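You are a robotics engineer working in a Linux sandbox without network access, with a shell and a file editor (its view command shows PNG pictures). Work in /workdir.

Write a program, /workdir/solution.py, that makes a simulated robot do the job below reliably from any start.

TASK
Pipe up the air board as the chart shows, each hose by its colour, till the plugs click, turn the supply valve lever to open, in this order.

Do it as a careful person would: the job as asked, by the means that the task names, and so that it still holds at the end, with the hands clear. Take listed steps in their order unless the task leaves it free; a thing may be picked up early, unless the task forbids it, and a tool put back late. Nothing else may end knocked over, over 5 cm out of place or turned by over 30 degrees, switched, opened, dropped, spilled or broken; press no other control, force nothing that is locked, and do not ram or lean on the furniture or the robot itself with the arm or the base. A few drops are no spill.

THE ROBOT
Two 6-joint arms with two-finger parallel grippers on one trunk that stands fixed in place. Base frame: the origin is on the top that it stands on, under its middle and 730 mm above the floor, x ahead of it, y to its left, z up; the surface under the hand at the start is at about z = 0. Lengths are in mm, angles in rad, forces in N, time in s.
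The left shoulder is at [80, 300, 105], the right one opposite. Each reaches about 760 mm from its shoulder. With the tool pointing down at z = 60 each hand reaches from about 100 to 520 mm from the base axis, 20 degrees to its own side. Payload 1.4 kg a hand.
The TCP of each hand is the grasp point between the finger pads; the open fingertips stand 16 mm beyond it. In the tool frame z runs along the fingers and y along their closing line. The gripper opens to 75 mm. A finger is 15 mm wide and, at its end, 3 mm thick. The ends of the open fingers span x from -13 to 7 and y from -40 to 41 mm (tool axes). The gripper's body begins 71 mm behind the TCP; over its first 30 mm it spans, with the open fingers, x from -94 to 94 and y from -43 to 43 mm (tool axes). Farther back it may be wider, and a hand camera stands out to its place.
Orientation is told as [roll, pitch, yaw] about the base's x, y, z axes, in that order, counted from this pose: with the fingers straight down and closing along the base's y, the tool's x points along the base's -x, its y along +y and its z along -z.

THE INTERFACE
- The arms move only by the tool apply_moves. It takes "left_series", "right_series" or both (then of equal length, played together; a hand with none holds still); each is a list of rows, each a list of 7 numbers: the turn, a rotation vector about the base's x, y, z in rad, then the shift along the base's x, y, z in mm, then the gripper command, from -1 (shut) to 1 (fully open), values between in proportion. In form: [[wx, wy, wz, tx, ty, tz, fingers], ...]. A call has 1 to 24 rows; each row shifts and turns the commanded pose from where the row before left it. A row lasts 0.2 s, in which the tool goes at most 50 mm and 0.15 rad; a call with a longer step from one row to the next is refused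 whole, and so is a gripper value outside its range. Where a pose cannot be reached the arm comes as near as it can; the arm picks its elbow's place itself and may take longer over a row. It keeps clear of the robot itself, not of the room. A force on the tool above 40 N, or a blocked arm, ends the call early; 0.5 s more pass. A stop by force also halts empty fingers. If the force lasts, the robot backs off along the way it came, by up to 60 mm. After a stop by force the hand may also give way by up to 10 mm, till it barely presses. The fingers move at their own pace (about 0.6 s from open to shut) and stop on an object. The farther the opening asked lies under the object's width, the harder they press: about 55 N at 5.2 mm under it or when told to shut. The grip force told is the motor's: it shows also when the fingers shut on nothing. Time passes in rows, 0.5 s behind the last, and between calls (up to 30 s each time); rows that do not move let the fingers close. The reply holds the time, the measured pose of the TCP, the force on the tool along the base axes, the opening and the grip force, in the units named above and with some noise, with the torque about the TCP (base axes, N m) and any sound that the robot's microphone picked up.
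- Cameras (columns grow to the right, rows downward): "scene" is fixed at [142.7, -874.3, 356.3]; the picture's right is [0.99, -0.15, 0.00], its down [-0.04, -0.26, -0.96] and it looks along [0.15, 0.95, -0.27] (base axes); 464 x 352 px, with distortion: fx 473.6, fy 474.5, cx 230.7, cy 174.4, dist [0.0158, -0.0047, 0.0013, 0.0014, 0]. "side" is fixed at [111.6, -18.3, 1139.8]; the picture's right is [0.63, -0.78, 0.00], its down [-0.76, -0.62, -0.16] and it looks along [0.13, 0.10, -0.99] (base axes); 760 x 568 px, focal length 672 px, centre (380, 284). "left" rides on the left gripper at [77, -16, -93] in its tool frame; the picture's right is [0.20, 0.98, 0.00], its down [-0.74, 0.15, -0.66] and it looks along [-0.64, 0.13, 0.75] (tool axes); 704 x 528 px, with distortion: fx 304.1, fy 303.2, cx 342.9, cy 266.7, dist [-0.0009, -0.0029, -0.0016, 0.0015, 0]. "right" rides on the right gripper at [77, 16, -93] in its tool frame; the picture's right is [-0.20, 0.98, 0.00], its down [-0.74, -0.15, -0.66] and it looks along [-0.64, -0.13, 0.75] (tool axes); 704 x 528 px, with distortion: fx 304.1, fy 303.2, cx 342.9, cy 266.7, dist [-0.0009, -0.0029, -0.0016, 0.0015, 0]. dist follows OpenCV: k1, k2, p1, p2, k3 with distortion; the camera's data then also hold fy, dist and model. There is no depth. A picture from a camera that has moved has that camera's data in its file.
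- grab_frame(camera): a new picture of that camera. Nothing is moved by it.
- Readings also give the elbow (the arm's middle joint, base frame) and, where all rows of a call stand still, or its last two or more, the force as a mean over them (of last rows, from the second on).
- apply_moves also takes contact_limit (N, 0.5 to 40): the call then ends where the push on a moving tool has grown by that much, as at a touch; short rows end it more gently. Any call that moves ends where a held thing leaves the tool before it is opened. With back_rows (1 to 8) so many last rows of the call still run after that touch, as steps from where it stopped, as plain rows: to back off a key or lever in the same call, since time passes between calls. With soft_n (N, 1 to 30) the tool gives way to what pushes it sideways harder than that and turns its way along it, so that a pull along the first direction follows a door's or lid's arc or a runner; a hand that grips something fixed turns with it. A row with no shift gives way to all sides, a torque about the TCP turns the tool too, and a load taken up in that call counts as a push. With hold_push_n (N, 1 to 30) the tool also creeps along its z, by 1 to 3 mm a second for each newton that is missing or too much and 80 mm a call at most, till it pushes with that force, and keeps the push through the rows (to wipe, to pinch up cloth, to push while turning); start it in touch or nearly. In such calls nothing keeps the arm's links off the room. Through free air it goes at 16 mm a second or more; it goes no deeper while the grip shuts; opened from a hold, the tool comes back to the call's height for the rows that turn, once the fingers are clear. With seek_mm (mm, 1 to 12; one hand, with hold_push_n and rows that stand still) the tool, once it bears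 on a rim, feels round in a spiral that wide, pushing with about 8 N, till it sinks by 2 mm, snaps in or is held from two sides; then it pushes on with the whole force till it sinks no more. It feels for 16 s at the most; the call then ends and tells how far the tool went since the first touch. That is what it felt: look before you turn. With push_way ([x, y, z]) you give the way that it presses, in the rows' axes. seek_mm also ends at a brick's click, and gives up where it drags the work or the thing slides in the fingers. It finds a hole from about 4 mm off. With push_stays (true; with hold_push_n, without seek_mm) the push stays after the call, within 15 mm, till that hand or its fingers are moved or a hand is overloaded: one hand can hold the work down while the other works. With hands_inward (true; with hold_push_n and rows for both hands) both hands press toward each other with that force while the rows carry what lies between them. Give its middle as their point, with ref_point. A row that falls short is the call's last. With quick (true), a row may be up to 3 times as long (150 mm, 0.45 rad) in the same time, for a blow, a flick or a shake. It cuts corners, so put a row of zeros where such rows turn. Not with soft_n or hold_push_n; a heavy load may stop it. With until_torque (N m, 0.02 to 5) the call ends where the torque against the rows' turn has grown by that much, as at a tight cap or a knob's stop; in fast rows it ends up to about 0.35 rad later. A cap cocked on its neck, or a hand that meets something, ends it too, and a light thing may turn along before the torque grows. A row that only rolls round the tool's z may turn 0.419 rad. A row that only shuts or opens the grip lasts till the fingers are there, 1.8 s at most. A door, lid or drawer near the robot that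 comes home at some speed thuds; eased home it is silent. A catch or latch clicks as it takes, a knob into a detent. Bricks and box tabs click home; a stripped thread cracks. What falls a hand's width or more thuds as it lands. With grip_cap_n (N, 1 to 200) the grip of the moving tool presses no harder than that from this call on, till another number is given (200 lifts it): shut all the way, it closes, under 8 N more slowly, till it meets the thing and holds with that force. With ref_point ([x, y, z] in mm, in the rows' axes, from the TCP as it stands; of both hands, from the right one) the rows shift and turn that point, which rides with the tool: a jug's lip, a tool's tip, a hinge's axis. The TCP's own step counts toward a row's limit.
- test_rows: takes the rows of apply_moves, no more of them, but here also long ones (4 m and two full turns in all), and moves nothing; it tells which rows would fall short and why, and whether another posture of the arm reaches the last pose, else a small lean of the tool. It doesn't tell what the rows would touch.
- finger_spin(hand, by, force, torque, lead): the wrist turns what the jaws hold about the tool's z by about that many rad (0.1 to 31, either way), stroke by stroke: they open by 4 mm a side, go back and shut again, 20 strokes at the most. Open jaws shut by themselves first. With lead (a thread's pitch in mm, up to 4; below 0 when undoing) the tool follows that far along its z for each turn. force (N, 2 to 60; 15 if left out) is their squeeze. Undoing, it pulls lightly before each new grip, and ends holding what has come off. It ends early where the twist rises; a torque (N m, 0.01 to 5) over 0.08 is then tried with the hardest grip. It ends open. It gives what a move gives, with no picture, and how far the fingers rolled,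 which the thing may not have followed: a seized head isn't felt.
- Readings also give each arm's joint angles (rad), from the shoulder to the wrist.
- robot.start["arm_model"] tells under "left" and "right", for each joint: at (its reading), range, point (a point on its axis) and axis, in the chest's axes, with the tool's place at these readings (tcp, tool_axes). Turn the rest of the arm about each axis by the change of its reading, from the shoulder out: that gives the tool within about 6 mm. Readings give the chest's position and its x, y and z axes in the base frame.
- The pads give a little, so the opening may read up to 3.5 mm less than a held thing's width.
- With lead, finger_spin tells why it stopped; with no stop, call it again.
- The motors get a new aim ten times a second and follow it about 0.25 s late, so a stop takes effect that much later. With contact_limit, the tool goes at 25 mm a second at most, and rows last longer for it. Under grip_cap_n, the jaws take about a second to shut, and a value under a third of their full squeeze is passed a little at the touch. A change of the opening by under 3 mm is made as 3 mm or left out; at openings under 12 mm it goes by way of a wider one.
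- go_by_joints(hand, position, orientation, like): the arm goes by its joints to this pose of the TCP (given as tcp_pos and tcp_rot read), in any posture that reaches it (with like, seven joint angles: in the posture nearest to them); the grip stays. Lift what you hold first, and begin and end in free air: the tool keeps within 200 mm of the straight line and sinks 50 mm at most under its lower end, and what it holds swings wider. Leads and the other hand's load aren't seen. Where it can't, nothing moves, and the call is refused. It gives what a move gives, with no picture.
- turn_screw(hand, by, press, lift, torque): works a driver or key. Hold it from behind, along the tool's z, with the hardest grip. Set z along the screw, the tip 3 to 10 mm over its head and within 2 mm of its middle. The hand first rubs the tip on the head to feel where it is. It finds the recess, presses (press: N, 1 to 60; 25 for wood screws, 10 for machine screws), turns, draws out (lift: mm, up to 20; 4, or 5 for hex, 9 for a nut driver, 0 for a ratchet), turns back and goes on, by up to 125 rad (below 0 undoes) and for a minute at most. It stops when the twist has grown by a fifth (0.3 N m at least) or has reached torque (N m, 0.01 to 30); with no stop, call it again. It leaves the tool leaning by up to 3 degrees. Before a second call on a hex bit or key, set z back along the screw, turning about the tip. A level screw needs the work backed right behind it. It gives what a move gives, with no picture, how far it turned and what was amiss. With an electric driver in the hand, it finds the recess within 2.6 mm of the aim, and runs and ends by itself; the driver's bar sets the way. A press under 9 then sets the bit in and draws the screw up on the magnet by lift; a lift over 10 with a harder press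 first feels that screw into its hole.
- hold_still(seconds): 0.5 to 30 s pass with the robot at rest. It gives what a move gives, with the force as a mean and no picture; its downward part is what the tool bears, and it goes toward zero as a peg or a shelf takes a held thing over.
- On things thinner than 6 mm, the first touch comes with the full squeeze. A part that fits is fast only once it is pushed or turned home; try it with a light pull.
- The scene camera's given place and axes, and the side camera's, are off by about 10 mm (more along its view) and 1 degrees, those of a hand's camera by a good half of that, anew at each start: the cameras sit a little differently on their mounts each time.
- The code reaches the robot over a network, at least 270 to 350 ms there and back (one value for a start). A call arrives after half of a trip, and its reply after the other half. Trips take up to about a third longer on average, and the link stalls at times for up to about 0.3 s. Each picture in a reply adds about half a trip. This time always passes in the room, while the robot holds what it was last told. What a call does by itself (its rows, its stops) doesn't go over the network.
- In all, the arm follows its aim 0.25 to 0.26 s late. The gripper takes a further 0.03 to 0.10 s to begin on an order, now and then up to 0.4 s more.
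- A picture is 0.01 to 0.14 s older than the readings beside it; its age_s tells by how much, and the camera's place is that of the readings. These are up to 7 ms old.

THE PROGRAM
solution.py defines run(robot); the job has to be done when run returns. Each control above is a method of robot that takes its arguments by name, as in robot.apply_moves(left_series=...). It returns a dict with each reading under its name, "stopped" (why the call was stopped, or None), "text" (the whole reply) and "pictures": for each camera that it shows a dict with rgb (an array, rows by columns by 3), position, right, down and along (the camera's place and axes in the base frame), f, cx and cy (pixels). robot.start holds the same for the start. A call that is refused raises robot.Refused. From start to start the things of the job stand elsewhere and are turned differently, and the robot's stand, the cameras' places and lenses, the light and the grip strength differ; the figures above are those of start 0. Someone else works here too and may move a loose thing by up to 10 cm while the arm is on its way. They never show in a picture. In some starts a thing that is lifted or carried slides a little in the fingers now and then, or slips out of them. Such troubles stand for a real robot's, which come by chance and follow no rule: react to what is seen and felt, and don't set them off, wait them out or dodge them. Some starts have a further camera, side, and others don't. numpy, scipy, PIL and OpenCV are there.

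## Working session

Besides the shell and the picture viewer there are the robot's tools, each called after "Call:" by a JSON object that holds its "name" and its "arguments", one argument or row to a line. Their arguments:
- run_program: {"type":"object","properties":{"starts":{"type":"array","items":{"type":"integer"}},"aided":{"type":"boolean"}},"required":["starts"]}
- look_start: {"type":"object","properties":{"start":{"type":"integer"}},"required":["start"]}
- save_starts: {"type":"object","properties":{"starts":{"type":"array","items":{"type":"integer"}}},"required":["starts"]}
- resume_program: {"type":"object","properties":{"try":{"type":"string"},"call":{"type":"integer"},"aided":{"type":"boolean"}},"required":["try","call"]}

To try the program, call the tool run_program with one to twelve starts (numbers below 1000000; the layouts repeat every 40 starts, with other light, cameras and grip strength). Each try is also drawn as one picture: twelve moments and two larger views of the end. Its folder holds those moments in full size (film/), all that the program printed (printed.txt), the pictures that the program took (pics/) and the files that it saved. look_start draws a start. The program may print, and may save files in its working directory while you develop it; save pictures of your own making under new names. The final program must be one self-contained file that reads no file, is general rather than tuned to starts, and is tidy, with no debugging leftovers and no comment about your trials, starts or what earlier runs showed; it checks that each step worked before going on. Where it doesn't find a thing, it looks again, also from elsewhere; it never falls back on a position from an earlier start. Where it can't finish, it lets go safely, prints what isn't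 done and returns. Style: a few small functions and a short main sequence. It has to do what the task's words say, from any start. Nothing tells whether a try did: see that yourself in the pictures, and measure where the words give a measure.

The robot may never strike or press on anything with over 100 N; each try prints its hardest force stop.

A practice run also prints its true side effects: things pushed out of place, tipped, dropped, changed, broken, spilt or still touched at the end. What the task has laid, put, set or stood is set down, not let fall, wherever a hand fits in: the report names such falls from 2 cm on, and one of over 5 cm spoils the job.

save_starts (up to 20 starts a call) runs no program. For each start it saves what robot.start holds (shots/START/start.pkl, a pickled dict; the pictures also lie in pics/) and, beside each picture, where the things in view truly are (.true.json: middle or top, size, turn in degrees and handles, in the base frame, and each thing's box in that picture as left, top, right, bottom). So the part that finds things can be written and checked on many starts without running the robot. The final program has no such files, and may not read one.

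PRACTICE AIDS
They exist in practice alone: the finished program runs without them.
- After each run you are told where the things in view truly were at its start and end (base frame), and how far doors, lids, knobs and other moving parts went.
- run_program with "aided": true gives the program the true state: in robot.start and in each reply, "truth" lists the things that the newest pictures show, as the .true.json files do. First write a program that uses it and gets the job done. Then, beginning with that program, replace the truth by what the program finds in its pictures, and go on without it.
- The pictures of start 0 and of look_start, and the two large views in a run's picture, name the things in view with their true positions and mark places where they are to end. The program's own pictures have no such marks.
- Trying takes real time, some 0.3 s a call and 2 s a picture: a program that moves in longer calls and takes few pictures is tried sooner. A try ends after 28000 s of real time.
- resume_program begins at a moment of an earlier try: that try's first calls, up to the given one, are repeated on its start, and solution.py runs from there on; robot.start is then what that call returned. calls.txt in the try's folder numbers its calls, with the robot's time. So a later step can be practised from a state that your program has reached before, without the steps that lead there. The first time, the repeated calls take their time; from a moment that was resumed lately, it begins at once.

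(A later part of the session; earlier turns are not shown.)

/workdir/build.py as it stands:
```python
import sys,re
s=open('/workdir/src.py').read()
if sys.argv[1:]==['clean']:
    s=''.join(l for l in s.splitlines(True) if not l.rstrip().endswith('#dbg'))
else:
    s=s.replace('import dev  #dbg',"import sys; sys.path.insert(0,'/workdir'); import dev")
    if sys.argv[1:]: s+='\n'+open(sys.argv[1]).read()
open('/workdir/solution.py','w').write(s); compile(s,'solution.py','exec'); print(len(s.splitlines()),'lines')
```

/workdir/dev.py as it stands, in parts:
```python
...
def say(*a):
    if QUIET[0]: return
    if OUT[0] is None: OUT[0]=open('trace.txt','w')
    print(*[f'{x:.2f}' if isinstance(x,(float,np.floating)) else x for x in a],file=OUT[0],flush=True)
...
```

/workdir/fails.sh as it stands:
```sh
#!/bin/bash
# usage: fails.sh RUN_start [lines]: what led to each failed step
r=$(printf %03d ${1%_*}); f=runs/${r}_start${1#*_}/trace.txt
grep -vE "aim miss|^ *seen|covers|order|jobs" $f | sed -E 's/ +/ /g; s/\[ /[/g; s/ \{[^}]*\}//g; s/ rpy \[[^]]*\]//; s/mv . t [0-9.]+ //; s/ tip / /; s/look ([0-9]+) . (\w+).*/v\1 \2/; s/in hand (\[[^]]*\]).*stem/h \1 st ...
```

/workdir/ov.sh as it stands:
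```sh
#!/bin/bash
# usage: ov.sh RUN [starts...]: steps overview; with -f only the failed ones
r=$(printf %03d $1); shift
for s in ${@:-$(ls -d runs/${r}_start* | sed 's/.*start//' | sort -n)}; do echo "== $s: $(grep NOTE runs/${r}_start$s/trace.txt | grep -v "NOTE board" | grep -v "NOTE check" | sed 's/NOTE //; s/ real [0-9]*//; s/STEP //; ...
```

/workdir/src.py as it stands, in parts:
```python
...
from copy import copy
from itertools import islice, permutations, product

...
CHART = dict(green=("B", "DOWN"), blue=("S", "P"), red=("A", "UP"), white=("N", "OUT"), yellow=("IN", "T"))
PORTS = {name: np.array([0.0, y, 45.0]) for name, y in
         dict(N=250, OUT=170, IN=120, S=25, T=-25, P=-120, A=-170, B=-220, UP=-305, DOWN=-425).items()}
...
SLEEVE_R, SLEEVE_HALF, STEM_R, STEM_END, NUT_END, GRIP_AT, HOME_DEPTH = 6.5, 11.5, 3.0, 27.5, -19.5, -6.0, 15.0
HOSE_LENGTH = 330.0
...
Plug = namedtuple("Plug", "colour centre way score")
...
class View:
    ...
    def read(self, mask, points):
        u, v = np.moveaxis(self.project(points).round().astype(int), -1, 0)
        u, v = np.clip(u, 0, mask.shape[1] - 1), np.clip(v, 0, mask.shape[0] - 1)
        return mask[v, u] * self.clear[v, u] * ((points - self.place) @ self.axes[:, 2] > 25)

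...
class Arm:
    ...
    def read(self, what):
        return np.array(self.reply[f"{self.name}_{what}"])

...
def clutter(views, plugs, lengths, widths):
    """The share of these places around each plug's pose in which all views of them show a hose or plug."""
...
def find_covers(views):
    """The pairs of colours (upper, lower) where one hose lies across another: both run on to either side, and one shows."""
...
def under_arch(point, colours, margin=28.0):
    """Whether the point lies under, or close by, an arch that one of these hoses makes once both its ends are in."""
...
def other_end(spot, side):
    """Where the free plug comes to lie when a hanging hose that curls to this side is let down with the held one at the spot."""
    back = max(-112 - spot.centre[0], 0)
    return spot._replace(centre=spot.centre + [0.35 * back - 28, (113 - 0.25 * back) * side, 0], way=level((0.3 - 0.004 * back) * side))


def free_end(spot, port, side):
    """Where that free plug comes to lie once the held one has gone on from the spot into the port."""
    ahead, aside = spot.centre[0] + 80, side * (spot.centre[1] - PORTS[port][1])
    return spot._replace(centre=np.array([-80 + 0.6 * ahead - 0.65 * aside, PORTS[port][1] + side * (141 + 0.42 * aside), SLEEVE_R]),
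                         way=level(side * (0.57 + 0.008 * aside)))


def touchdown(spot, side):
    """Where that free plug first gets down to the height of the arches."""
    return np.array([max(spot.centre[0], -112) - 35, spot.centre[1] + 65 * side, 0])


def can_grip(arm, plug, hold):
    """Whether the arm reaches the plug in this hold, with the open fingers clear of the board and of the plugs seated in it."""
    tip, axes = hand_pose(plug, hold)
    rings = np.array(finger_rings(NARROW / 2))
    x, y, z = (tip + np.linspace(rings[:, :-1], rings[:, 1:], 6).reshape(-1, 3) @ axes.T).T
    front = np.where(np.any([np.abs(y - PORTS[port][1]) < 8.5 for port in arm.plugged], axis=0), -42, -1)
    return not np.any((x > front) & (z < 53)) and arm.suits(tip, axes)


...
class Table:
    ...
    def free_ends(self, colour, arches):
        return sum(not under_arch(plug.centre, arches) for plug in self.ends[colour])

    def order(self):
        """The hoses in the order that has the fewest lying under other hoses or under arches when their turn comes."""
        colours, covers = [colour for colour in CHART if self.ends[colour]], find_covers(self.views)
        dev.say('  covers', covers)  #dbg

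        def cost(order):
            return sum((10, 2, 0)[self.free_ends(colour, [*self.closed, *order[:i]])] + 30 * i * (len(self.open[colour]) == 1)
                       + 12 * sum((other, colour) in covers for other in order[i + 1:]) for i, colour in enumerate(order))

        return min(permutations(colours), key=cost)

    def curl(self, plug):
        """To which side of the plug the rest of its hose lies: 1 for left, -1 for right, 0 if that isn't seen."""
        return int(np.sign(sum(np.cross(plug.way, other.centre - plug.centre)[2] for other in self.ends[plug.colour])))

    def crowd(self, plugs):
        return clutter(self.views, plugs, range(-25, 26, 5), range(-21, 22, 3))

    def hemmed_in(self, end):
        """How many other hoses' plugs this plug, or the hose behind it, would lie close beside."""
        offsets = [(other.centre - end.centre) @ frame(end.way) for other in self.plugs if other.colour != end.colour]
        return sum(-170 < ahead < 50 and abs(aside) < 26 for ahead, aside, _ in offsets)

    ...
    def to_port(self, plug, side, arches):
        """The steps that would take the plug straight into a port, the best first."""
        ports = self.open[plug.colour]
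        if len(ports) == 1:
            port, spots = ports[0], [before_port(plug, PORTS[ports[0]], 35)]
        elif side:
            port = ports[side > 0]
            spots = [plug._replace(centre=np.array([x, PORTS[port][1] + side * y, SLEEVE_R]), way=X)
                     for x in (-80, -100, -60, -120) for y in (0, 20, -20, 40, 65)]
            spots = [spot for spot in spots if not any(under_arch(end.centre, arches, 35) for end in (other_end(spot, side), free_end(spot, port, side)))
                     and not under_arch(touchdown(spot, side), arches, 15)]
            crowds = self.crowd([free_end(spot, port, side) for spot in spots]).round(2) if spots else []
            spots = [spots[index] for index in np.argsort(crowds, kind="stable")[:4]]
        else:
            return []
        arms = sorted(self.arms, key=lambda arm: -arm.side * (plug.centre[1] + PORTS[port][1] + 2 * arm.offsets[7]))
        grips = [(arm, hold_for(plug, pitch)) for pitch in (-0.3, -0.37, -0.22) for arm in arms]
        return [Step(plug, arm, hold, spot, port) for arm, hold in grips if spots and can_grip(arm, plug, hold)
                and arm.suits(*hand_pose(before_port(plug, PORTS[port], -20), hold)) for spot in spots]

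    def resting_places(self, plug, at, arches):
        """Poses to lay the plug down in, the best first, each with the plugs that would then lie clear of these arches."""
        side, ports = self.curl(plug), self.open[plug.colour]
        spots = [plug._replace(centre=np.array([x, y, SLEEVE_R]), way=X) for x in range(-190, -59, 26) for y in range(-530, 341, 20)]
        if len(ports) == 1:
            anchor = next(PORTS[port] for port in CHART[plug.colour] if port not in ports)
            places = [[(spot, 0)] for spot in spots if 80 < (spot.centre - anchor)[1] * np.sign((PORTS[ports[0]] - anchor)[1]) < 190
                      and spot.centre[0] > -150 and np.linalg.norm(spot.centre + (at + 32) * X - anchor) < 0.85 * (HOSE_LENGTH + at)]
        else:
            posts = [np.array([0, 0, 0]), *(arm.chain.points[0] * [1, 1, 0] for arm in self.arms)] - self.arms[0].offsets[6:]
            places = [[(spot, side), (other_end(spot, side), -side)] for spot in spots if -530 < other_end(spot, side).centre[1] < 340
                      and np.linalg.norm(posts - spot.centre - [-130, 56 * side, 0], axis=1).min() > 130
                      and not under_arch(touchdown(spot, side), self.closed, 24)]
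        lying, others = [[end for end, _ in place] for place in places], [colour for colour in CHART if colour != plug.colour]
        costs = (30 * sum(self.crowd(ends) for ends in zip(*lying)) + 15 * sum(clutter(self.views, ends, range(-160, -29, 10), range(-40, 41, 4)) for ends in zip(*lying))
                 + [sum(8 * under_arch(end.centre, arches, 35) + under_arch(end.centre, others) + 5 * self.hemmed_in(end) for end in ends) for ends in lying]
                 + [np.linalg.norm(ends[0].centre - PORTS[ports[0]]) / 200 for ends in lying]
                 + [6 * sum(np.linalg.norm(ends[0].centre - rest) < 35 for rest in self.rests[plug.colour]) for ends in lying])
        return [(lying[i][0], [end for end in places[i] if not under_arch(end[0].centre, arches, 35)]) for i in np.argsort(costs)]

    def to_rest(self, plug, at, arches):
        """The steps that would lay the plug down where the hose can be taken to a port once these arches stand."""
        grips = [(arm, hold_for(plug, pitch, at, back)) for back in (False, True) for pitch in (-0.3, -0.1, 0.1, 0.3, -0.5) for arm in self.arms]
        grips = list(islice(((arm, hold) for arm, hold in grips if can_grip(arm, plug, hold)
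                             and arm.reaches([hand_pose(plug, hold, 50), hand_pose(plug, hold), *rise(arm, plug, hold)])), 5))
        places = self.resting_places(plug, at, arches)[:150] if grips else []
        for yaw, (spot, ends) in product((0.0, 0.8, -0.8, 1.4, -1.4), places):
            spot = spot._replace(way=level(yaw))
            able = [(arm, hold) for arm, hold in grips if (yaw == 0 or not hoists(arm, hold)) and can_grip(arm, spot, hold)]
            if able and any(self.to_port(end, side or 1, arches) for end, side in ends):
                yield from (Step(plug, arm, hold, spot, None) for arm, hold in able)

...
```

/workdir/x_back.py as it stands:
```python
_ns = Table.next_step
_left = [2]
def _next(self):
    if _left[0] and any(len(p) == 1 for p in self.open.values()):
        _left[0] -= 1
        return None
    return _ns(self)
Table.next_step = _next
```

View /workdir/v/a.png

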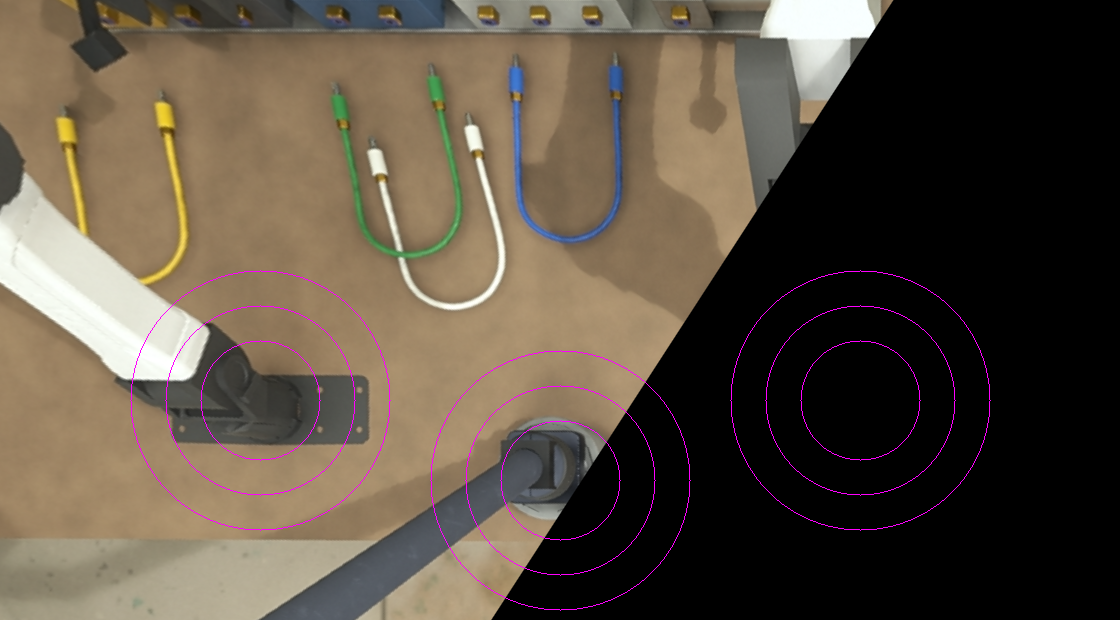

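```bash
cd /workdir && cat > p3.py <<'E'
s=open('src.py').read()
def rep(a,b,n=1):
    global s
    assert s.count(a)==n,(s.count(a),a)
    s=s.replace(a,b)
rep("from itertools import","from functools import lru_cache\nfrom itertools import")
rep('''def can_grip(arm, plug, hold):''','''@lru_cache(None)
def port_spots(colour, side, arches):
    """The spots to let a hose down at on the way to its first port, such that its free end comes to lie clear of these arches."""
    port = CHART[colour][side > 0]
    spots = [Plug(colour, np.array([x, PORTS[port][1] + side * y, SLEEVE_R]), X, 1.0) for x in (-80, -100, -60, -120) for y in (0, 20, -20, 40, 65)]
    return [spot for spot in spots if not under_arch(touchdown(spot, side), arches, 15)
            and not any(under_arch(end.centre, arches, 35) for end in (other_end(spot, side), free_end(spot, port, side)))]


def can_grip(arm, plug, hold):''')
a=s.index("            port = ports[side > 0]\n"); b=s.index("            crowds = self.crowd([free_end")
s=s[:a]+"            port, spots = ports[side > 0], port_spots(plug.colour, side, frozenset(arches))\n"+s[b:]
rep('''    def order(self):
        """The hoses in the order that has the fewest lying under other hoses or under arches when their turn comes."""
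        colours, covers = [colour for colour in CHART if self.ends[colour]], find_covers(self.views)
        dev.say('  covers', covers)  #dbg

        def cost(order):
            return sum((10, 2, 0)[self.free_ends(colour, [*self.closed, *order[:i]])] + 30 * i * (len(self.open[colour]) == 1)
                       + 12 * sum((other, colour) in covers for other in order[i + 1:]) for i, colour in enumerate(order))

        return min(permutations(colours), key=cost)
''','''    def order(self):
        """The hoses in the order that has the fewest lying under other hoses, or hampered by arches, when their turn comes."""
        colours, covers = [colour for colour in CHART if self.ends[colour]], find_covers(self.views)
        dev.say('  covers', covers)  #dbg

        @lru_cache(None)
        def hampered(colour, arches):
            ready = any(port_spots(colour, self.curl(plug), arches) for plug in self.ends[colour] if not under_arch(plug.centre, arches))
            return (6, 1, 0)[self.free_ends(colour, arches)] + 4 * (not ready)

        def cost(order):
            return sum(hampered(colour, frozenset((*self.closed, *order[:i]))) + 30 * i * (len(self.open[colour]) == 1)
                       + 12 * sum((other, colour) in covers for other in order[i + 1:]) for i, colour in enumerate(order))

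        return min(permutations(colours), key=cost)
''')
a=s.index("    def resting_places(self"); b=s.index("    def to_rest(self")
s=s[:a]+'''    def room_behind(self, spot, side):
        """How far the bend of a hose laid down at this spot stays from the robot's posts."""
        posts = np.array([np.zeros(3), *(arm.chain.points[0] for arm in self.arms)]) - self.arms[0].offsets[6:]
        return np.linalg.norm((posts - spot.centre)[:, :2] - [-130, 56 * side], axis=1).min()

    def resting_places(self, plug, at, arches):
        """Poses to lay the plug down in, the best first, each with the plugs that would then lie clear of these arches."""
        side, ports = self.curl(plug), self.open[plug.colour]
        spots = [plug._replace(centre=np.array([x, y, SLEEVE_R]), way=X) for x in range(-190, -59, 26) for y in range(-530, 341, 20)]
        spots = [spot for spot in spots if not under_arch(spot.centre, self.closed, 24)]
        if len(ports) == 1:
            anchor = next(PORTS[port] for port in CHART[plug.colour] if port not in ports)
            places = [[(spot, 0)] for spot in spots if 80 < (spot.centre - anchor)[1] * np.sign((PORTS[ports[0]] - anchor)[1]) < 190
                      and spot.centre[0] > -170 and np.linalg.norm(spot.centre + (at + 32) * X - anchor) < 0.85 * (HOSE_LENGTH + at)]
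        else:
            places = [[(spot, side), (other_end(spot, side), -side)] for spot in spots if -530 < other_end(spot, side).centre[1] < 340
                      and self.room_behind(spot, side) > 75 and not under_arch(touchdown(spot, side), self.closed, 24)]
        lying, others = [[end for end, _ in place] for place in places], [colour for colour in CHART if colour != plug.colour]

        def cost(ends):
            return (sum(8 * under_arch(end.centre, arches, 35) + under_arch(end.centre, others) + 5 * self.hemmed_in(end) for end in ends)
                    + np.linalg.norm(ends[0].centre - PORTS[ports[0]]) / 200 + max(130 - self.room_behind(ends[0], side), 0) / 12
                    + 6 * sum(np.linalg.norm(ends[0].centre - rest) < 35 for rest in self.rests[plug.colour]))

        costs = sum((30 * self.crowd(ends) + 15 * clutter(self.views, ends, range(-160, -29, 10), range(-40, 41, 4)) for ends in zip(*lying)),
                    np.array([cost(ends) for ends in lying]))
        return [(lying[i][0], [end for end in places[i] if not under_arch(end[0].centre, arches, 35)]) for i in np.argsort(costs)]

'''+s[b:]
open('src.py','w').write(s)
E
python p3.py && (timeout 550 python t_plan2.py 26_18 26_16 26_11 > /tmp/a.txt 2>&1 &  timeout 550 python t_plan2.py 26_17 26_15 26_13 > /tmp/b.txt 2>&1; wait); cat /tmp/a.txt /tmp/b.txt | sed 's/ p-0.30//; s/ p-0.3 / /; s/ at-6//g; s/\[ /[/g' | grep -v "no plan" | awk '{for(i=1;i<=NF;i++) if($i=="NEW") k=i; if ($0~/rest|none|rror/ || $3!=$(k+1)) print}'
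```

```text
18 2 back A False real 285   NEW r UP [-35 -224 6] 13 r -> [-62 -305] 0 1.0s
18 12 b S [-39 -130 6] 0 l -> [-80 45] ok  NEW y IN [-91 323 7] 9 l -> [-80 120] 0 0.4s
18 14 y rest [-91 322 7] 8 l -> [-190 50] ok  NEW y rest [-91 322 7] 8 l -> [-190 -70] 0 0.6s
18 15 y rest [-186 55 7] 17 l -> [-190 -190] ok  NEW y rest [-186 55 7] 17 l -> [-190 -90] 0 0.4s
18 16 y rest [-187 -181 7] 18 l -> [-190 50] ok  NEW y rest [-187 -181 7] 18 l -> [-164 130] 0 0.4s
18 17 y rest [-184 55 6] 21 l -> [-190 -190] ok  NEW y rest [-184 55 6] 21 l -> [-190 -90] 0 0.4s
18 18 y rest [-184 -181 7] 16 l -> [-190 50] ok  NEW y rest [-184 -181 7] 16 l -> [-164 130] 0 0.4s
18 19 y rest [-184 53 7] 22 l -> [-190 -190] ok  NEW y rest [-184 53 7] 22 l -> [-190 -90] 0 0.4s
16 2 back DOWN False real 284   NEW g B [-148 -283 6] 42 r -> [-62 -220] 0 1.1s
16 7 b rest [-32 -190 6] -20 l at-15 -> [-60 50] ok  NEW b S [-32 -190 6] -20 l p-0.4 -> [-80 25] 0 0.3s
11 2 back N False real 281   NEW w OUT [-85 108 7] -36 l -> [-62 170] 0 0.8s
11 6 b S [-71 -173 6] -3 l -> [-80 25] ok  NEW y IN [-99 304 6] -19 l -> [-80 120] 0 0.3s
11 10 y rest [-98 304 7] -19 l -> [-190 90] ok  NEW y rest [-98 304 7] -19 l -> [-164 130] 0 0.4s
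17 2 back UP False real 273   NEW r A [-50 -242 6] 1 r -> [-62 -170] 0 1.0s
17 6 r rest [-44 -239 7] 3 r at-50 -> [-60 -190] ok  NEW r A [-45 -239 6] 3 r -> [-62 -170] 0 0.3s
17 9 g rest [-106 -28 6] -12 r p-0.50 -> [-60 -350] ok  NEW g rest [-106 -28 6] -12 r p-0.5 -> [-60 -350] 0 1.3s
17 14 b rest [-32 -152 5] -23 l at-50 -> [-60 50] ok  NEW b rest [-58 -249 6] -30 l at-140 -> [-86 -50] 0 0.5s
17 17 y rest [-31 278 6] -0 l -> [-190 110] FAIL  NEW y rest [-31 278 6] -0 l p-0.5 at-15 -> [-164 130] 0 0.3s
17 18 y rest [-32 285 6] 6 l at-80 -> [-190 110] ok  NEW y rest [-32 285 6] 6 l at-80 -> [-164 130] 0 0.4s
17 19 y T [-163 92 11] -27 l -> [-80 -25] FAIL  NEW y rest [-163 92 11] -27 l -> [-164 150] 0 0.4s
15 2 back OUT False real 281   NEW w N [-66 299 7] 28 l -> [-62 250] 0 0.9s
15 4 b S [-104 -152 6] 19 l -> [-120 -15] ok  NEW y IN [-147 277 7] 3 l -> [-80 120] 0 0.3s
15 7 g rest [-62 -222 6] -13 r -> [-86 -490] ok  NEW g rest [-62 -222 6] -13 r -> [-86 -490] 0 0.5s
15 12 y rest [-146 278 6] 3 l -> [-190 110] ok  NEW y rest [-146 278 6] 3 l -> [-164 130] 0 0.5s
13 0 g rest [-101 -40 6] 43 r -> [-112 -330] ok  NEW g rest [-101 -40 6] 43 r -> [-112 -330] 0 1.1s
13 3 back DOWN False real 373   NEW g B [-73 -287 6] 32 r -> [-62 -220] 0 0.7s
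13 9 w rest [-41 116 6] -4 l -> [-60 330] ok  NEW w rest [-41 116 6] -4 l -> [-60 330] 0 0.6s
```

```bash
cd /workdir && python build.py x_back.py
```

```text
1321 lines
```

Call:
{"name": "run_program", "arguments": {
  "starts": [19,20,21,22,23,24],
  "aided": true
}}

```text
start 19: the program ran to its end; ended at 1047 s after 673 calls; force stops 0; side effects: none; picture: runs/027_start19/film.png
truly, at the start (base frame, mm): yellow air hose middle [265.0, 347.0, 4.0]; yellow hose plug middle [355.0, 415.0, 7.0], turned -80.0 degrees; yellow hose plug middle [374.0, 317.0, 7.0], turned -79.0 degrees; white air hose middle [177.0, 190.0, 4.0]; white hose plug middle [285.0, 223.0, 7.0], turned -100.0 degrees; white hose plug middle [268.0, 124.0, 7.0], turned -99.0 degrees; green air hose middle [275.0, -25.0, 4.0]; green hose plug middle [388.0, -20.0, 7.0], turned -114.0 degrees; green hose plug middle [347.0, -112.0, 7.0], turned -114.0 degrees; blue air hose middle [193.0, -113.0, 5.0]; blue hose plug middle [295.0, -70.0, 7.0], turned -94.0 degrees; blue hose plug middle [293.0, -167.0, 7.0], turned -93.0 degrees; red air hose middle [239.0, -342.0, 4.0]; red hose plug middle [315.0, -258.0, 7.0], turned -68.0 degrees; red hose plug middle [352.0, -351.0, 7.0], turned -68.0 degrees; supply valve lever middle [516.0, 83.0, 81.0], turned to 0.0 degrees (shut 0.0, open 90.0)
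truly, at the end (base frame, mm): yellow air hose middle [322.0, 178.0, 33.0]; yellow hose plug middle [419.0, 250.0, 45.0], turned -90.0 degrees; yellow hose plug middle [419.0, 105.0, 45.0], turned -90.0 degrees; white air hose middle [319.0, 339.0, 35.0]; white hose plug middle [419.0, 380.0, 45.0], turned -90.0 degrees; white hose plug middle [419.0, 300.0, 45.0], turned -90.0 degrees; green air hose middle [329.0, -193.0, 35.0]; green hose plug middle [419.0, -90.0, 45.0], turned -89.0 degrees; green hose plug middle [419.0, -295.0, 45.0], turned -91.0 degrees; blue air hose middle [322.0, 82.0, 35.0]; blue hose plug middle [419.0, 155.0, 45.0], turned -90.0 degrees; blue hose plug middle [419.0, 10.0, 45.0], turned -90.0 degrees; red air hose middle [321.0, -108.0, 36.0]; red hose plug middle [419.0, -40.0, 45.0], turned -89.0 degrees; red hose plug middle [419.0, -175.0, 45.0], turned -90.0 degrees; supply valve lever middle [469.0, 130.0, 81.0], turned to 90.0 degrees (shut 0.0, open 90.0)
truly, parts that move: supply valve lever turns from 0 (shut) to 90 (open) degrees: 0 at the start, 0 to 90 on the way, 90 at the end
All hoses are plugged in and the supply valve is open.

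start 20: the program ran to its end; ended at 969 s after 578 calls; force stops 1, the hardest at 43 N; side effects: none; picture: runs/027_start20/film.png
truly, at the start (base frame, mm): yellow air hose middle [275.0, 478.0, 4.0]; yellow hose plug middle [386.0, 460.0, 7.0], turned -125.0 degrees; yellow hose plug middle [328.0, 379.0, 7.0], turned -125.0 degrees; white air hose middle [147.0, 62.0, 4.0]; white hose plug middle [228.0, 142.0, 7.0], turned -72.0 degrees; white hose plug middle [259.0, 47.0, 7.0], turned -72.0 degrees; green air hose middle [263.0, -21.0, 6.0]; green hose plug middle [372.0, -3.0, 7.0], turned -106.0 degrees; green hose plug middle [350.0, -93.0, 7.0], turned -104.0 degrees; blue air hose middle [280.0, -80.0, 4.0]; blue hose plug middle [386.0, -42.0, 7.0], turned -98.0 degrees; blue hose plug middle [375.0, -142.0, 7.0], turned -97.0 degrees; red air hose middle [217.0, -309.0, 4.0]; red hose plug middle [311.0, -247.0, 7.0], turned -83.0 degrees; red hose plug middle [324.0, -346.0, 7.0], turned -83.0 degrees; supply valve lever middle [516.0, 83.0, 81.0], turned to 0.0 degrees (shut 0.0, open 90.0)
truly, at the end (base frame, mm): yellow air hose middle [322.0, 178.0, 32.0]; yellow hose plug middle [419.0, 250.0, 45.0], turned -90.0 degrees; yellow hose plug middle [419.0, 105.0, 45.0], turned -91.0 degrees; white air hose middle [319.0, 339.0, 35.0]; white hose plug middle [419.0, 380.0, 45.0], turned -90.0 degrees; white hose plug middle [419.0, 300.0, 45.0], turned -90.0 degrees; green air hose middle [329.0, -193.0, 34.0]; green hose plug middle [419.0, -90.0, 45.0], turned -89.0 degrees; green hose plug middle [419.0, -295.0, 45.0], turned -91.0 degrees; blue air hose middle [321.0, 83.0, 35.0]; blue hose plug middle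 [419.0, 155.0, 45.0], turned -90.0 degrees; blue hose plug middle [419.0, 10.0, 45.0], turned -91.0 degrees; red air hose middle [321.0, -108.0, 35.0]; red hose plug middle [419.0, -40.0, 45.0], turned -90.0 degrees; red hose plug middle [419.0, -175.0, 45.0], turned -90.0 degrees; supply valve lever middle [469.0, 130.0, 81.0], turned to 90.0 degrees (shut 0.0, open 90.0)
truly, parts that move: supply valve lever turns from 0 (shut) to 90 (open) degrees: 0 at the start, 0 to 90 on the way, 90 at the end
All hoses are plugged in and the supply valve is open.

start 21: the program ran to its end; ended at 889 s after 571 calls; force stops 0; side effects: none; picture: runs/027_start21/film.png
truly, at the start (base frame, mm): yellow air hose middle [171.0, 274.0, 4.0]; yellow hose plug middle [266.0, 334.0, 7.0], turned -84.0 degrees; yellow hose plug middle [277.0, 235.0, 7.0], turned -84.0 degrees; white air hose middle [286.0, 278.0, 12.0]; white hose plug middle [384.0, 330.0, 7.0], turned -89.0 degrees; white hose plug middle [386.0, 230.0, 7.0], turned -89.0 degrees; green air hose middle [248.0, 75.0, 4.0]; green hose plug middle [343.0, 135.0, 7.0], turned -84.0 degrees; green hose plug middle [354.0, 36.0, 7.0], turned -84.0 degrees; blue air hose middle [277.0, -81.0, 4.0]; blue hose plug middle [380.0, -34.0, 7.0], turned -92.0 degrees; blue hose plug middle [376.0, -134.0, 7.0], turned -92.0 degrees; red air hose middle [180.0, -273.0, 4.0]; red hose plug middle [286.0, -234.0, 7.0], turned -96.0 degrees; red hose plug middle [275.0, -333.0, 7.0], turned -96.0 degrees; supply valve lever middle [516.0, 83.0, 81.0], turned to 0.0 degrees (shut 0.0, open 90.0)
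truly, at the end (base frame, mm): yellow air hose middle [321.0, 177.0, 35.0]; yellow hose plug middle [419.0, 250.0, 45.0], turned -90.0 degrees; yellow hose plug middle [419.0, 105.0, 45.0], turned -90.0 degrees; white air hose middle [319.0, 340.0, 42.0]; white hose plug middle [419.0, 380.0, 45.0], turned -90.0 degrees; white hose plug middle [419.0, 300.0, 45.0], turned -90.0 degrees; green air hose middle [329.0, -193.0, 34.0]; green hose plug middle [419.0, -90.0, 45.0], turned -89.0 degrees; green hose plug middle [419.0, -295.0, 45.0], turned -91.0 degrees; blue air hose middle [322.0, 83.0, 32.0]; blue hose plug middle [419.0, 155.0, 45.0], turned -90.0 degrees; blue hose plug middle [419.0, 10.0, 45.0], turned -91.0 degrees; red air hose middle [321.0, -108.0, 34.0]; red hose plug middle [419.0, -40.0, 45.0], turned -90.0 degrees; red hose plug middle [419.0, -175.0, 45.0], turned -90.0 degrees; supply valve lever middle [469.0, 129.0, 81.0], turned to 89.3 degrees (shut 0.0, open 90.0)
truly, parts that move: supply valve lever turns from 0 (shut) to 90 (open) degrees: 0 at the start, 0 to 89.3 on the way, 89.3 at the end
All hoses are plugged in and the supply valve is open.

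start 22: the program ran to its end; ended at 1130 s after 663 calls; force stops 0; side effects: none; picture: runs/027_start22/film.png
truly, at the start (base frame, mm): yellow air hose middle [257.0, 386.0, 4.0]; yellow hose plug middle [363.0, 424.0, 7.0], turned -96.0 degrees; yellow hose plug middle [352.0, 325.0, 7.0], turned -96.0 degrees; white air hose middle [204.0, 199.0, 6.0]; white hose plug middle [296.0, 260.0, 7.0], turned -83.0 degrees; white hose plug middle [311.0, 172.0, 7.0], turned -78.0 degrees; green air hose middle [280.0, 185.0, 4.0]; green hose plug middle [392.0, 200.0, 7.0], turned -109.0 degrees; green hose plug middle [360.0, 105.0, 7.0], turned -108.0 degrees; blue air hose middle [208.0, -36.0, 4.0]; blue hose plug middle [320.0, -45.0, 7.0], turned -121.0 degrees; blue hose plug middle [268.0, -131.0, 7.0], turned -121.0 degrees; red air hose middle [267.0, -374.0, 4.0]; red hose plug middle [312.0, -271.0, 7.0], turned -50.0 degrees; red hose plug middle [376.0, -348.0, 7.0], turned -50.0 degrees; supply valve lever middle [516.0, 83.0, 81.0], turned to 0.0 degrees (shut 0.0, open 90.0)
truly, at the end (base frame, mm): yellow air hose middle [322.0, 178.0, 33.0]; yellow hose plug middle [419.0, 250.0, 45.0], turned -90.0 degrees; yellow hose plug middle [419.0, 105.0, 45.0], turned -90.0 degrees; white air hose middle [319.0, 341.0, 35.0]; white hose plug middle [419.0, 380.0, 45.0], turned -90.0 degrees; white hose plug middle [419.0, 300.0, 45.0], turned -90.0 degrees; green air hose middle [329.0, -192.0, 34.0]; green hose plug middle [419.0, -90.0, 45.0], turned -89.0 degrees; green hose plug middle [419.0, -295.0, 45.0], turned -91.0 degrees; blue air hose middle [322.0, 83.0, 35.0]; blue hose plug middle [419.0, 155.0,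 45.0], turned -90.0 degrees; blue hose plug middle [419.0, 10.0, 45.0], turned -90.0 degrees; red air hose middle [321.0, -108.0, 35.0]; red hose plug middle [419.0, -40.0, 45.0], turned -89.0 degrees; red hose plug middle [419.0, -175.0, 45.0], turned -90.0 degrees; supply valve lever middle [469.0, 130.0, 81.0], turned to 90.0 degrees (shut 0.0, open 90.0)
truly, parts that move: supply valve lever turns from 0 (shut) to 90 (open) degrees: 0 at the start, 0 to 90 on the way, 90 at the end
All hoses are plugged in and the supply valve is open.

start 23: the program ran to its end; ended at 1440 s after 990 calls; force stops 1, the hardest at 45 N; side effects: none; picture: runs/027_start23/film.png
truly, at the start (base frame, mm): yellow air hose middle [231.0, 300.0, 4.0]; yellow hose plug middle [295.0, 393.0, 7.0], turned -61.0 degrees; yellow hose plug middle [344.0, 306.0, 7.0], turned -61.0 degrees; white air hose middle [227.0, 119.0, 6.0]; white hose plug middle [321.0, 170.0, 7.0], turned -90.0 degrees; white hose plug middle [334.0, 84.0, 7.0], turned -83.0 degrees; green air hose middle [271.0, 90.0, 4.0]; green hose plug middle [379.0, 124.0, 7.0], turned -99.0 degrees; green hose plug middle [361.0, 25.0, 7.0], turned -98.0 degrees; blue air hose middle [264.0, -82.0, 4.0]; blue hose plug middle [376.0, -71.0, 7.0], turned -111.0 degrees; blue hose plug middle [340.0, -164.0, 7.0], turned -111.0 degrees; red air hose middle [206.0, -310.0, 4.0]; red hose plug middle [263.0, -213.0, 7.0], turned -57.0 degrees; red hose plug middle [318.0, -296.0, 7.0], turned -57.0 degrees; supply valve lever middle [516.0, 83.0, 81.0], turned to 0.0 degrees (shut 0.0, open 90.0)
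truly, at the end (base frame, mm): yellow air hose middle [321.0, 178.0, 36.0]; yellow hose plug middle [419.0, 250.0, 45.0], turned -90.0 degrees; yellow hose plug middle [419.0, 105.0, 45.0], turned -90.0 degrees; white air hose middle [319.0, 339.0, 35.0]; white hose plug middle [419.0, 380.0, 45.0], turned -90.0 degrees; white hose plug middle [419.0, 300.0, 45.0], turned -90.0 degrees; green air hose middle [329.0, -192.0, 34.0]; green hose plug middle [419.0, -90.0, 45.0], turned -89.0 degrees; green hose plug middle [419.0, -295.0, 45.0], turned -91.0 degrees; blue air hose middle [321.0, 82.0, 33.0]; blue hose plug middle [418.0, 155.0, 45.0], turned -89.0 degrees; blue hose plug middle [419.0, 10.0, 45.0], turned -91.0 degrees; red air hose middle [321.0, -108.0, 35.0]; red hose plug middle [419.0, -40.0, 45.0], turned -90.0 degrees; red hose plug middle [419.0, -175.0, 45.0], turned -90.0 degrees; supply valve lever middle [469.0, 130.0, 81.0], turned to 90.0 degrees (shut 0.0, open 90.0)
truly, parts that move: supply valve lever turns from 0 (shut) to 90 (open) degrees: 0 at the start, 0 to 90 on the way, 90 at the end
All hoses are plugged in and the supply valve is open.

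start 24: the program ran to its end; ended at 1093 s after 656 calls; force stops 0; side effects: none; picture: runs/027_start24/film.png
truly, at the start (base frame, mm): yellow air hose middle [247.0, 360.0, 4.0]; yellow hose plug middle [322.0, 444.0, 7.0], turned -68.0 degrees; yellow hose plug middle [359.0, 351.0, 7.0], turned -68.0 degrees; white air hose middle [279.0, 229.0, 4.0]; white hose plug middle [391.0, 245.0, 7.0], turned -108.0 degrees; white hose plug middle [360.0, 150.0, 7.0], turned -108.0 degrees; green air hose middle [268.0, 34.0, 4.0]; green hose plug middle [370.0, 80.0, 7.0], turned -92.0 degrees; green hose plug middle [367.0, -20.0, 7.0], turned -92.0 degrees; blue air hose middle [187.0, -18.0, 6.0]; blue hose plug middle [269.0, 58.0, 7.0], turned -73.0 degrees; blue hose plug middle [297.0, -31.0, 7.0], turned -70.0 degrees; red air hose middle [293.0, -160.0, 4.0]; red hose plug middle [394.0, -110.0, 7.0], turned -90.0 degrees; red hose plug middle [394.0, -210.0, 7.0], turned -90.0 degrees; supply valve lever middle [516.0, 83.0, 81.0], turned to 0.0 degrees (shut 0.0, open 90.0)
truly, at the end (base frame, mm): yellow air hose middle [322.0, 178.0, 34.0]; yellow hose plug middle [419.0, 250.0, 45.0], turned -89.0 degrees; yellow hose plug middle [419.0, 105.0, 45.0], turned -90.0 degrees; white air hose middle [319.0, 341.0, 34.0]; white hose plug middle [419.0, 380.0, 45.0], turned -90.0 degrees; white hose plug middle [419.0, 300.0, 45.0], turned -90.0 degrees; green air hose middle [329.0, -192.0, 35.0]; green hose plug middle [419.0, -90.0, 45.0], turned -90.0 degrees; green hose plug middle [419.0, -295.0, 45.0], turned -90.0 degrees; blue air hose middle [321.0, 83.0, 35.0]; blue hose plug middle [419.0, 155.0, 45.0],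 turned -90.0 degrees; blue hose plug middle [419.0, 10.0, 45.0], turned -91.0 degrees; red air hose middle [321.0, -107.0, 33.0]; red hose plug middle [419.0, -40.0, 45.0], turned -90.0 degrees; red hose plug middle [419.0, -175.0, 45.0], turned -90.0 degrees; supply valve lever middle [469.0, 129.0, 81.0], turned to 88.3 degrees (shut 0.0, open 90.0)
truly, parts that move: supply valve lever turns from 0 (shut) to 90 (open) degrees: 0 at the start, 0 to 88.3 on the way, 88.3 at the end
All hoses are plugged in and the supply valve is open.
```

```bash
cd /workdir; ./ov.sh 27; for s in 20 23; do grep -B4 -A3 "passed its limit" runs/027_start$s/trace.txt | sed -E 's/ +/ /g; s/\[ /[/g; s/ \{[^}]*\}//g' | cut -c1-170; echo; done;  for s in 21 24; do echo "$s: $(grep -E '^ *lever |NOTE LEVER' runs/027_start$s/trace.txt | sed -E 's/ *lever ([0-9]+)\.00 (-?[0-9]+|None).*/\1:\2/; s/NOTE LEVER (\w)\w+ (\S+).*/[\1 \2]/' | paste -sd' ')"; done
```

```text
== 19: w N;no plan;no plan;regrip N [15.8 250.0 45.1];back N True;w OUT;sweep 5.8 5.3;w N [-92 276 6] 25 l -> [-62 250] FAIL v67;sweep 6.4 1.1;regrip N [13.3 250.2 45.0];w N;y IN;y T;b S;b P;g DOWN;g B;regrip UP [12.3 -305.1 45.1];r UP;r A;LEVER left 0.0;LEVER left 90.0
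== 20: g B;no plan;no plan;regrip B [15.6 -219.8 45.0];back B False;g DOWN;y T;y IN;w OUT;w N;b S;b P;r UP;r A;LEVER left 0.0;LEVER left 36.0;LEVER left 90.0
== 21: g DOWN;no plan;no plan;regrip DOWN [14.6 -425.3 45.2];back DOWN False;g B;b S;b P;r UP;r A;w N [-46 200 6] 1 l -> [-80 185] FAIL v118;regrip OUT [13.6 170.0 45.1];w OUT;w N;y T;y IN;LEVER left 1.0;LEVER left 89.0
== 22: w OUT;no plan;no plan;regrip OUT [15.6 169.9 45.1];back OUT True;g rest [-70 -23 7] -22 l -> [-60 -70] ok v53;g DOWN;g B;w N;w OUT;y IN;y T;b S;b P;r UP;r A;LEVER left -1.0;LEVER left 90.0
== 23: w rest [-97 -46 6] 6 l -> [-86 210] ok v15;g rest [-69 -104 6] -9 r -> [-60 -490] FAIL v22;g rest [-52 -5 6] -9 l -> [-112 -210] FAIL v30;g rest [-53 -2 7] -7 l at-15 -> [-112 -210] ok v40;b S [-55 -200 6] -22 l -> [-80 25] FAIL v56;g B;no plan;no plan;regrip B [15.5 -219.9 45.1];back B False;regrip DOWN [12.3 -424.7 45.0];g DOWN;b P;b S;r rest [-166 -345 6] 34 r -> [-164 -170] FAIL v166;r rest [-170 -342 7] 34 r at-15 -> [-164 -170] ok v174;r UP [-167 -268 6] -1 r -> [-80 -285] FAIL v181;r UP;r A;y rest [-135 262 7] 29 l -> [-190 90] ok v216;w OUT;regrip N [15.8 250.0 45.1];regrip N [15.9 250.2 45.1];regrip N [16.3 250.4 45.2];w N [-109 336 6] 49 l -> [-62 250] FAIL v255;regrip N [15.9 250.1 45.1];regrip N [15.7 250.2 45.1];regrip N [15.5 250.2 45.1];regrip N [16.3 250.2 45.1];y T;y IN;LEVER left 0.0;LEVER left 90.0
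== 24: w OUT;no plan;no plan;regrip OUT [15.7 170.1 45.1];back OUT True;w N;regrip OUT [11.8 170.3 45.2];w OUT;y IN;y T;b S;b P;g rest [-64 -150 7] -2 r -> [-60 -490] ok v139;r A;r UP;g B;g DOWN;LEVER left 0.0;LEVER left 88.0
 mv r t 218.80 13 tip [-17.5 -219.0 37.6] rpy [1.8 -27.8 -2.2] F [16.9 -0.9 -2.6] w 12.00
 look 46 r placed [111.0 151.0] miss [0.1 -0.1 -0.1] [0.8 -0.0 0.2] tip [-16.7 -219.0 37.8]
 held 46 green [-13.1 -219.1 44.9] yaw -2 tilt 3 q 0.76 ERR [-0.1 -0.3 0.0] 0
 in hand [-6.5 0.0 -4.5] [-90.3 -0.0 42.9] stem [14.4 -219.9 46.1]
 mv r t 222.90 13 tip [-13.5 -218.6 37.2] rpy [0.9 -30.0 -1.4] F [-1.4 0.5 5.8] w 12.00 stopped in row 6 (right hand): the force on the tool passed its limit at 43 N (the
 look 47 r placed [98.0 130.0] miss [0.0 0.5 0.3] [-3.0 -0.7 0.5] tip [-16.7 -219.3 37.6]
 held 47 green [-13.5 -219.2 44.7] yaw -1 tilt 2 q 0.80 ERR [-0.5 0.8 -0.1] 0
 in hand [-6.2 0.0 -4.6] [-89.1 -0.0 45.5] stem [13.9 -219.6 45.9]

 look 250 l placed [145.0 153.0] miss [0.0 0.1 -0.1] [-0.4 -0.0 0.2] tip [-16.7 249.6 39.8]
NOTE regrip N [15.9 250.2 45.1] real 1882
 mv l t 1138.10 2 tip [-15.5 250.3 40.0] rpy [-0.4 -17.8 -0.2] F [0.3 2.0 0.0] w 11.50
 held [-5.3 -0.0 -3.7] [-95.2 0.0 30.6] width 11.50
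 mv l t 1140.40 15 tip [-10.1 250.5 41.2] rpy [-0.3 -19.0 -0.2] F [0.1 0.9 -3.5] w 11.50 stopped in row 8 (left hand): the force on the tool passed its limit at 45 N (the
 look 251 l placed [132.0 140.0] miss [-0.1 0.1 0.0] [-0.5 -0.1 -0.8] tip [-10.6 250.3 40.4]
 held 251 white [-12.4 250.2 45.5] yaw -1 tilt -0 q 0.76 ERR [0.6 0.2 0.5] -1
 in hand [0.1 -0.0 -5.4] [-94.3 -0.0 33.2] stem [15.0 249.7 45.3]

21: [l 1.0] 10:0 13:0 16:5 19:18 19:30 19:44 19:59 19:74 19:89 [l 89.0]
24: [l 0.0] 10:0 13:0 16:6 16:10 19:21 19:28 19:34 19:43 19:53 19:66 19:77 19:89 [l 88.0]
```

```bash
cd /workdir && python tr.py 27_23 240 246 | sed -E 's/ \{[^}]*\}//g' | grep -v "^aim miss \[[^|]*$" | cut -c1-210 | head -24; ./fails.sh 27_23 7 | head -52; ./fails.sh 27_21 8
```

```text
 |v240 yaw -0 tilt -0 q 0.77 ERR [-3.0 -0.3 2.3] 1 h [-3.0 -0.0 -4.5] stem [-12.5 250.7 43.2]
l t 1110.90 2 [-34.2 249.8 40.6] [0.2 -12.0 0.1] F [-4.9 -0.2 -1.3] w 11.50
aim miss [0.3 -0.2 0.6] |v241 yaw 0 tilt -0 q 0.77 ERR [-2.9 0.2 2.8] 0 h [-3.1 -0.0 -4.4] stem [-4.4 249.3 45.8]
l t 1113.10 4 [-31.5 247.4 41.9] [0.1 -11.1 0.2] F [-4.2 -0.2 -0.9] w 11.50
l t 1116.10 11 [-23.3 249.2 42.7] [0.8 -12.2 0.2] F [-2.6 -0.5 -0.2] w 11.50 |v242 yaw 0 tilt 0 q 0.75 ERR [-3.3 -0.4 2.4] 0 h [-3.0 -0.0 -4.5] stem [6.2 249.8 47.4]
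l t 1120.10 13 [-16.9 250.7 43.2] [1.2 -12.6 0.2] F [1.7 -0.2 0.5] w 11.50 heard: snap |v243 yaw 0 tilt -1 q 0.69 ERR [-2.6 -0.5 2.8] 0 h [-2.2 -0.0 -4.6] stem [11.9 249.5 47.2]
pressed 25 11.89 True
l t 1123.00 15 [-17.3 249.3 42.8] [1.5 -12.6 -0.1] F [-2.0 0.1 -2.5] w 11.50 row 9 BLOCKED one |v244 yaw 0 tilt -1 q 0.81 ERR [-2.9 -0.4 2.9] 0 h [-2.1 -0.0 -4.6] stem [11.6 249.7 47.4]
pressed 30 11.64 False
l t 1124.70 2 [-13.0 250.8 43.5] [1.3 -13.9 0.0] F [0.9 0.4 0.2] w 21.50 |v245
l t 1126.50 2 [-9.7 248.8 40.8] [0.1 -18.6 -0.0] F [4.6 1.4 1.3] w 21.50
aim miss [8.0 -1.3 1.9] |v246
l t 1128.40 3 [-17.7 249.1 39.1] [-0.3 -17.4 0.2] F [1.8 -0.9 0.5] w 21.50
 down [-0.3 0.7 0.8]
 2 [-75.0 -101.5 1.2] F [1.0 -0.2 4.2] w 11.50
 held [-7.0 -0.0 -3.3] [-95.4 -0.0 30.0] width 11.50
 5 [-76.5 -104.2 24.8] F [1.1 -0.3 -2.1] w 11.50
 5 [-76.2 -103.1 80.8] F [0.1 0.3 0.1] w 0.00  4 (right hand): the held thing left the tool
 2 [-76.3 -103.0 80.9] F [-1.0 -1.5 -1.3] w 22.00
 4 [-84.8 -101.2 125.7] F [-4.3 -6.4 -5.4] w 22.00
NOTE STEP g rest [-69 -104 6] -9 r p-0.30 at-6 -> [-60 -490] FAIL t=125 v22
--
 4 [-57.6 -4.6 1.6] F [-1.4 0.3 2.4] w 27.50
 down [0.1 0.2 1.2]
 2 [-57.9 -5.4 1.4] F [-0.4 0.2 2.2] w 11.50
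 held [-7.3 0.0 -3.1] [-95.5 0.0 29.7] width 11.50
 5 [-59.5 -5.3 26.9] F [0.8 0.8 -1.8] w 0.00  5 (left hand): the held thing left the tool
 2 [-59.1 -4.5 26.6] F [-0.4 0.4 -0.4] w 22.00
 4 [-66.2 -2.4 83.0] F [1.3 0.5 -1.2] w 22.00
NOTE STEP g rest [-52 -5 6] -9 l p-0.30 at-6 -> [-112 -210] FAIL t=160 v30
--
 15 [-34.8 29.9 44.5] F [-1.9 0.8 -0.8] w 11.50  9 (left hand): the arm was blocked
 v56 UNPLACED
 held 56 blue [-28.6 30.1 49.7] yaw 1 tilt -2 q 0.52 ERR [-12.6 6.2 -3.5] -16
 h [-7.6 0.0 -2.9] stem [-1.1 30.6 48.5]
 pressed 30 -1.12 False
 2 [-14.8 24.5 48.5] F [-1.8 -0.2 -0.1] w 21.50
 4 [-17.9 28.2 93.3] F [0.6 0.1 -0.5] w 21.50
NOTE STEP b S [-55 -200 6] -22 l p-0.30 at-6 -> [-80 25] FAIL t=302 v56
--
 5 [-172.6 -346.6 0.2] F [-0.2 -0.3 5.6] w 27.50
 down [-0.4 1.1 -0.2]
 2 [-172.8 -345.7 0.4] F [-0.7 -1.5 4.2] w 11.50
 held [-6.6 -0.0 -3.2] [-95.6 0.0 29.2] width 11.50
 5 [-175.2 -348.0 27.5] F [0.5 0.1 -1.8] w 0.00  5 (right hand): the held thing left the tool
 2 [-175.3 -347.9 27.2] F [-0.2 0.0 -1.0] w 22.00
 4 [-183.4 -352.8 83.4] F [-0.3 0.1 -1.4] w 22.00
NOTE STEP r rest [-166 -345 6] 34 r p-0.30 at-6 -> [-164 -170] FAIL t=731 v166
--
 5 [-174.0 -268.6 1.8] F [-0.2 1.0 5.0] w 27.50
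 down [-0.9 -1.0 1.4]
 2 [-173.0 -266.1 1.6] F [0.8 -0.4 2.8] w 11.50
 held [-7.2 -0.0 -3.0] [-95.5 -0.0 29.8] width 11.50
 5 [-173.6 -269.6 29.2] F [0.7 -0.2 -2.6] w 0.00  5 (right hand): the held thing left the tool
 2 [-173.7 -269.6 29.1] F [-0.3 0.0 -0.4] w 22.00
 4 [-184.2 -271.3 81.5] F [0.8 -1.4 -1.2] w 22.00
NOTE STEP r UP [-167 -268 6] -1 r p-0.30 at-6 -> [-80 -285] FAIL t=822 v181
--
 v255 placed
 2 [-17.2 249.7 38.6] F [2.7 0.4 0.6] w 21.50
NOTE regrip N [16.3 250.4 45.2]
 2 [-17.4 250.1 38.7] F [2.3 0.1 0.3] w 11.80
 held [-7.9 0.0 -4.4] [-95.6 -0.0 29.3] width 11.80
 2 [-17.4 250.2 38.5] F [2.1 -0.3 0.4] w 21.80
 4 [-25.8 250.1 83.9] F [-0.1 -0.4 -1.7] w 21.80
 5 [-53.0 199.9 1.8] F [1.0 0.4 4.3] w 24.90
 down [0.5 -0.3 1.3]
 2 [-53.0 198.8 1.6] F [0.9 -1.1 4.2] w 12.00
 held [-6.8 0.0 -3.2] [-95.5 0.0 29.7] width 12.00
 5 [-55.9 198.9 29.5] F [0.7 -0.7 -2.1] w 12.00
 5 [-59.1 199.4 86.4] F [-0.9 -0.3 -2.1] w 0.00 heard: thud  5 (left hand): the held thing left the tool
 2 [-59.1 199.7 86.2] F [-0.7 0.7 0.3] w 22.00
 4 [-69.0 199.5 130.0] F [-3.1 -0.6 -3.1] w 22.00
NOTE STEP w N [-46 200 6] 1 l p-0.30 at-6 -> [-80 185] FAIL t=532 v118
```

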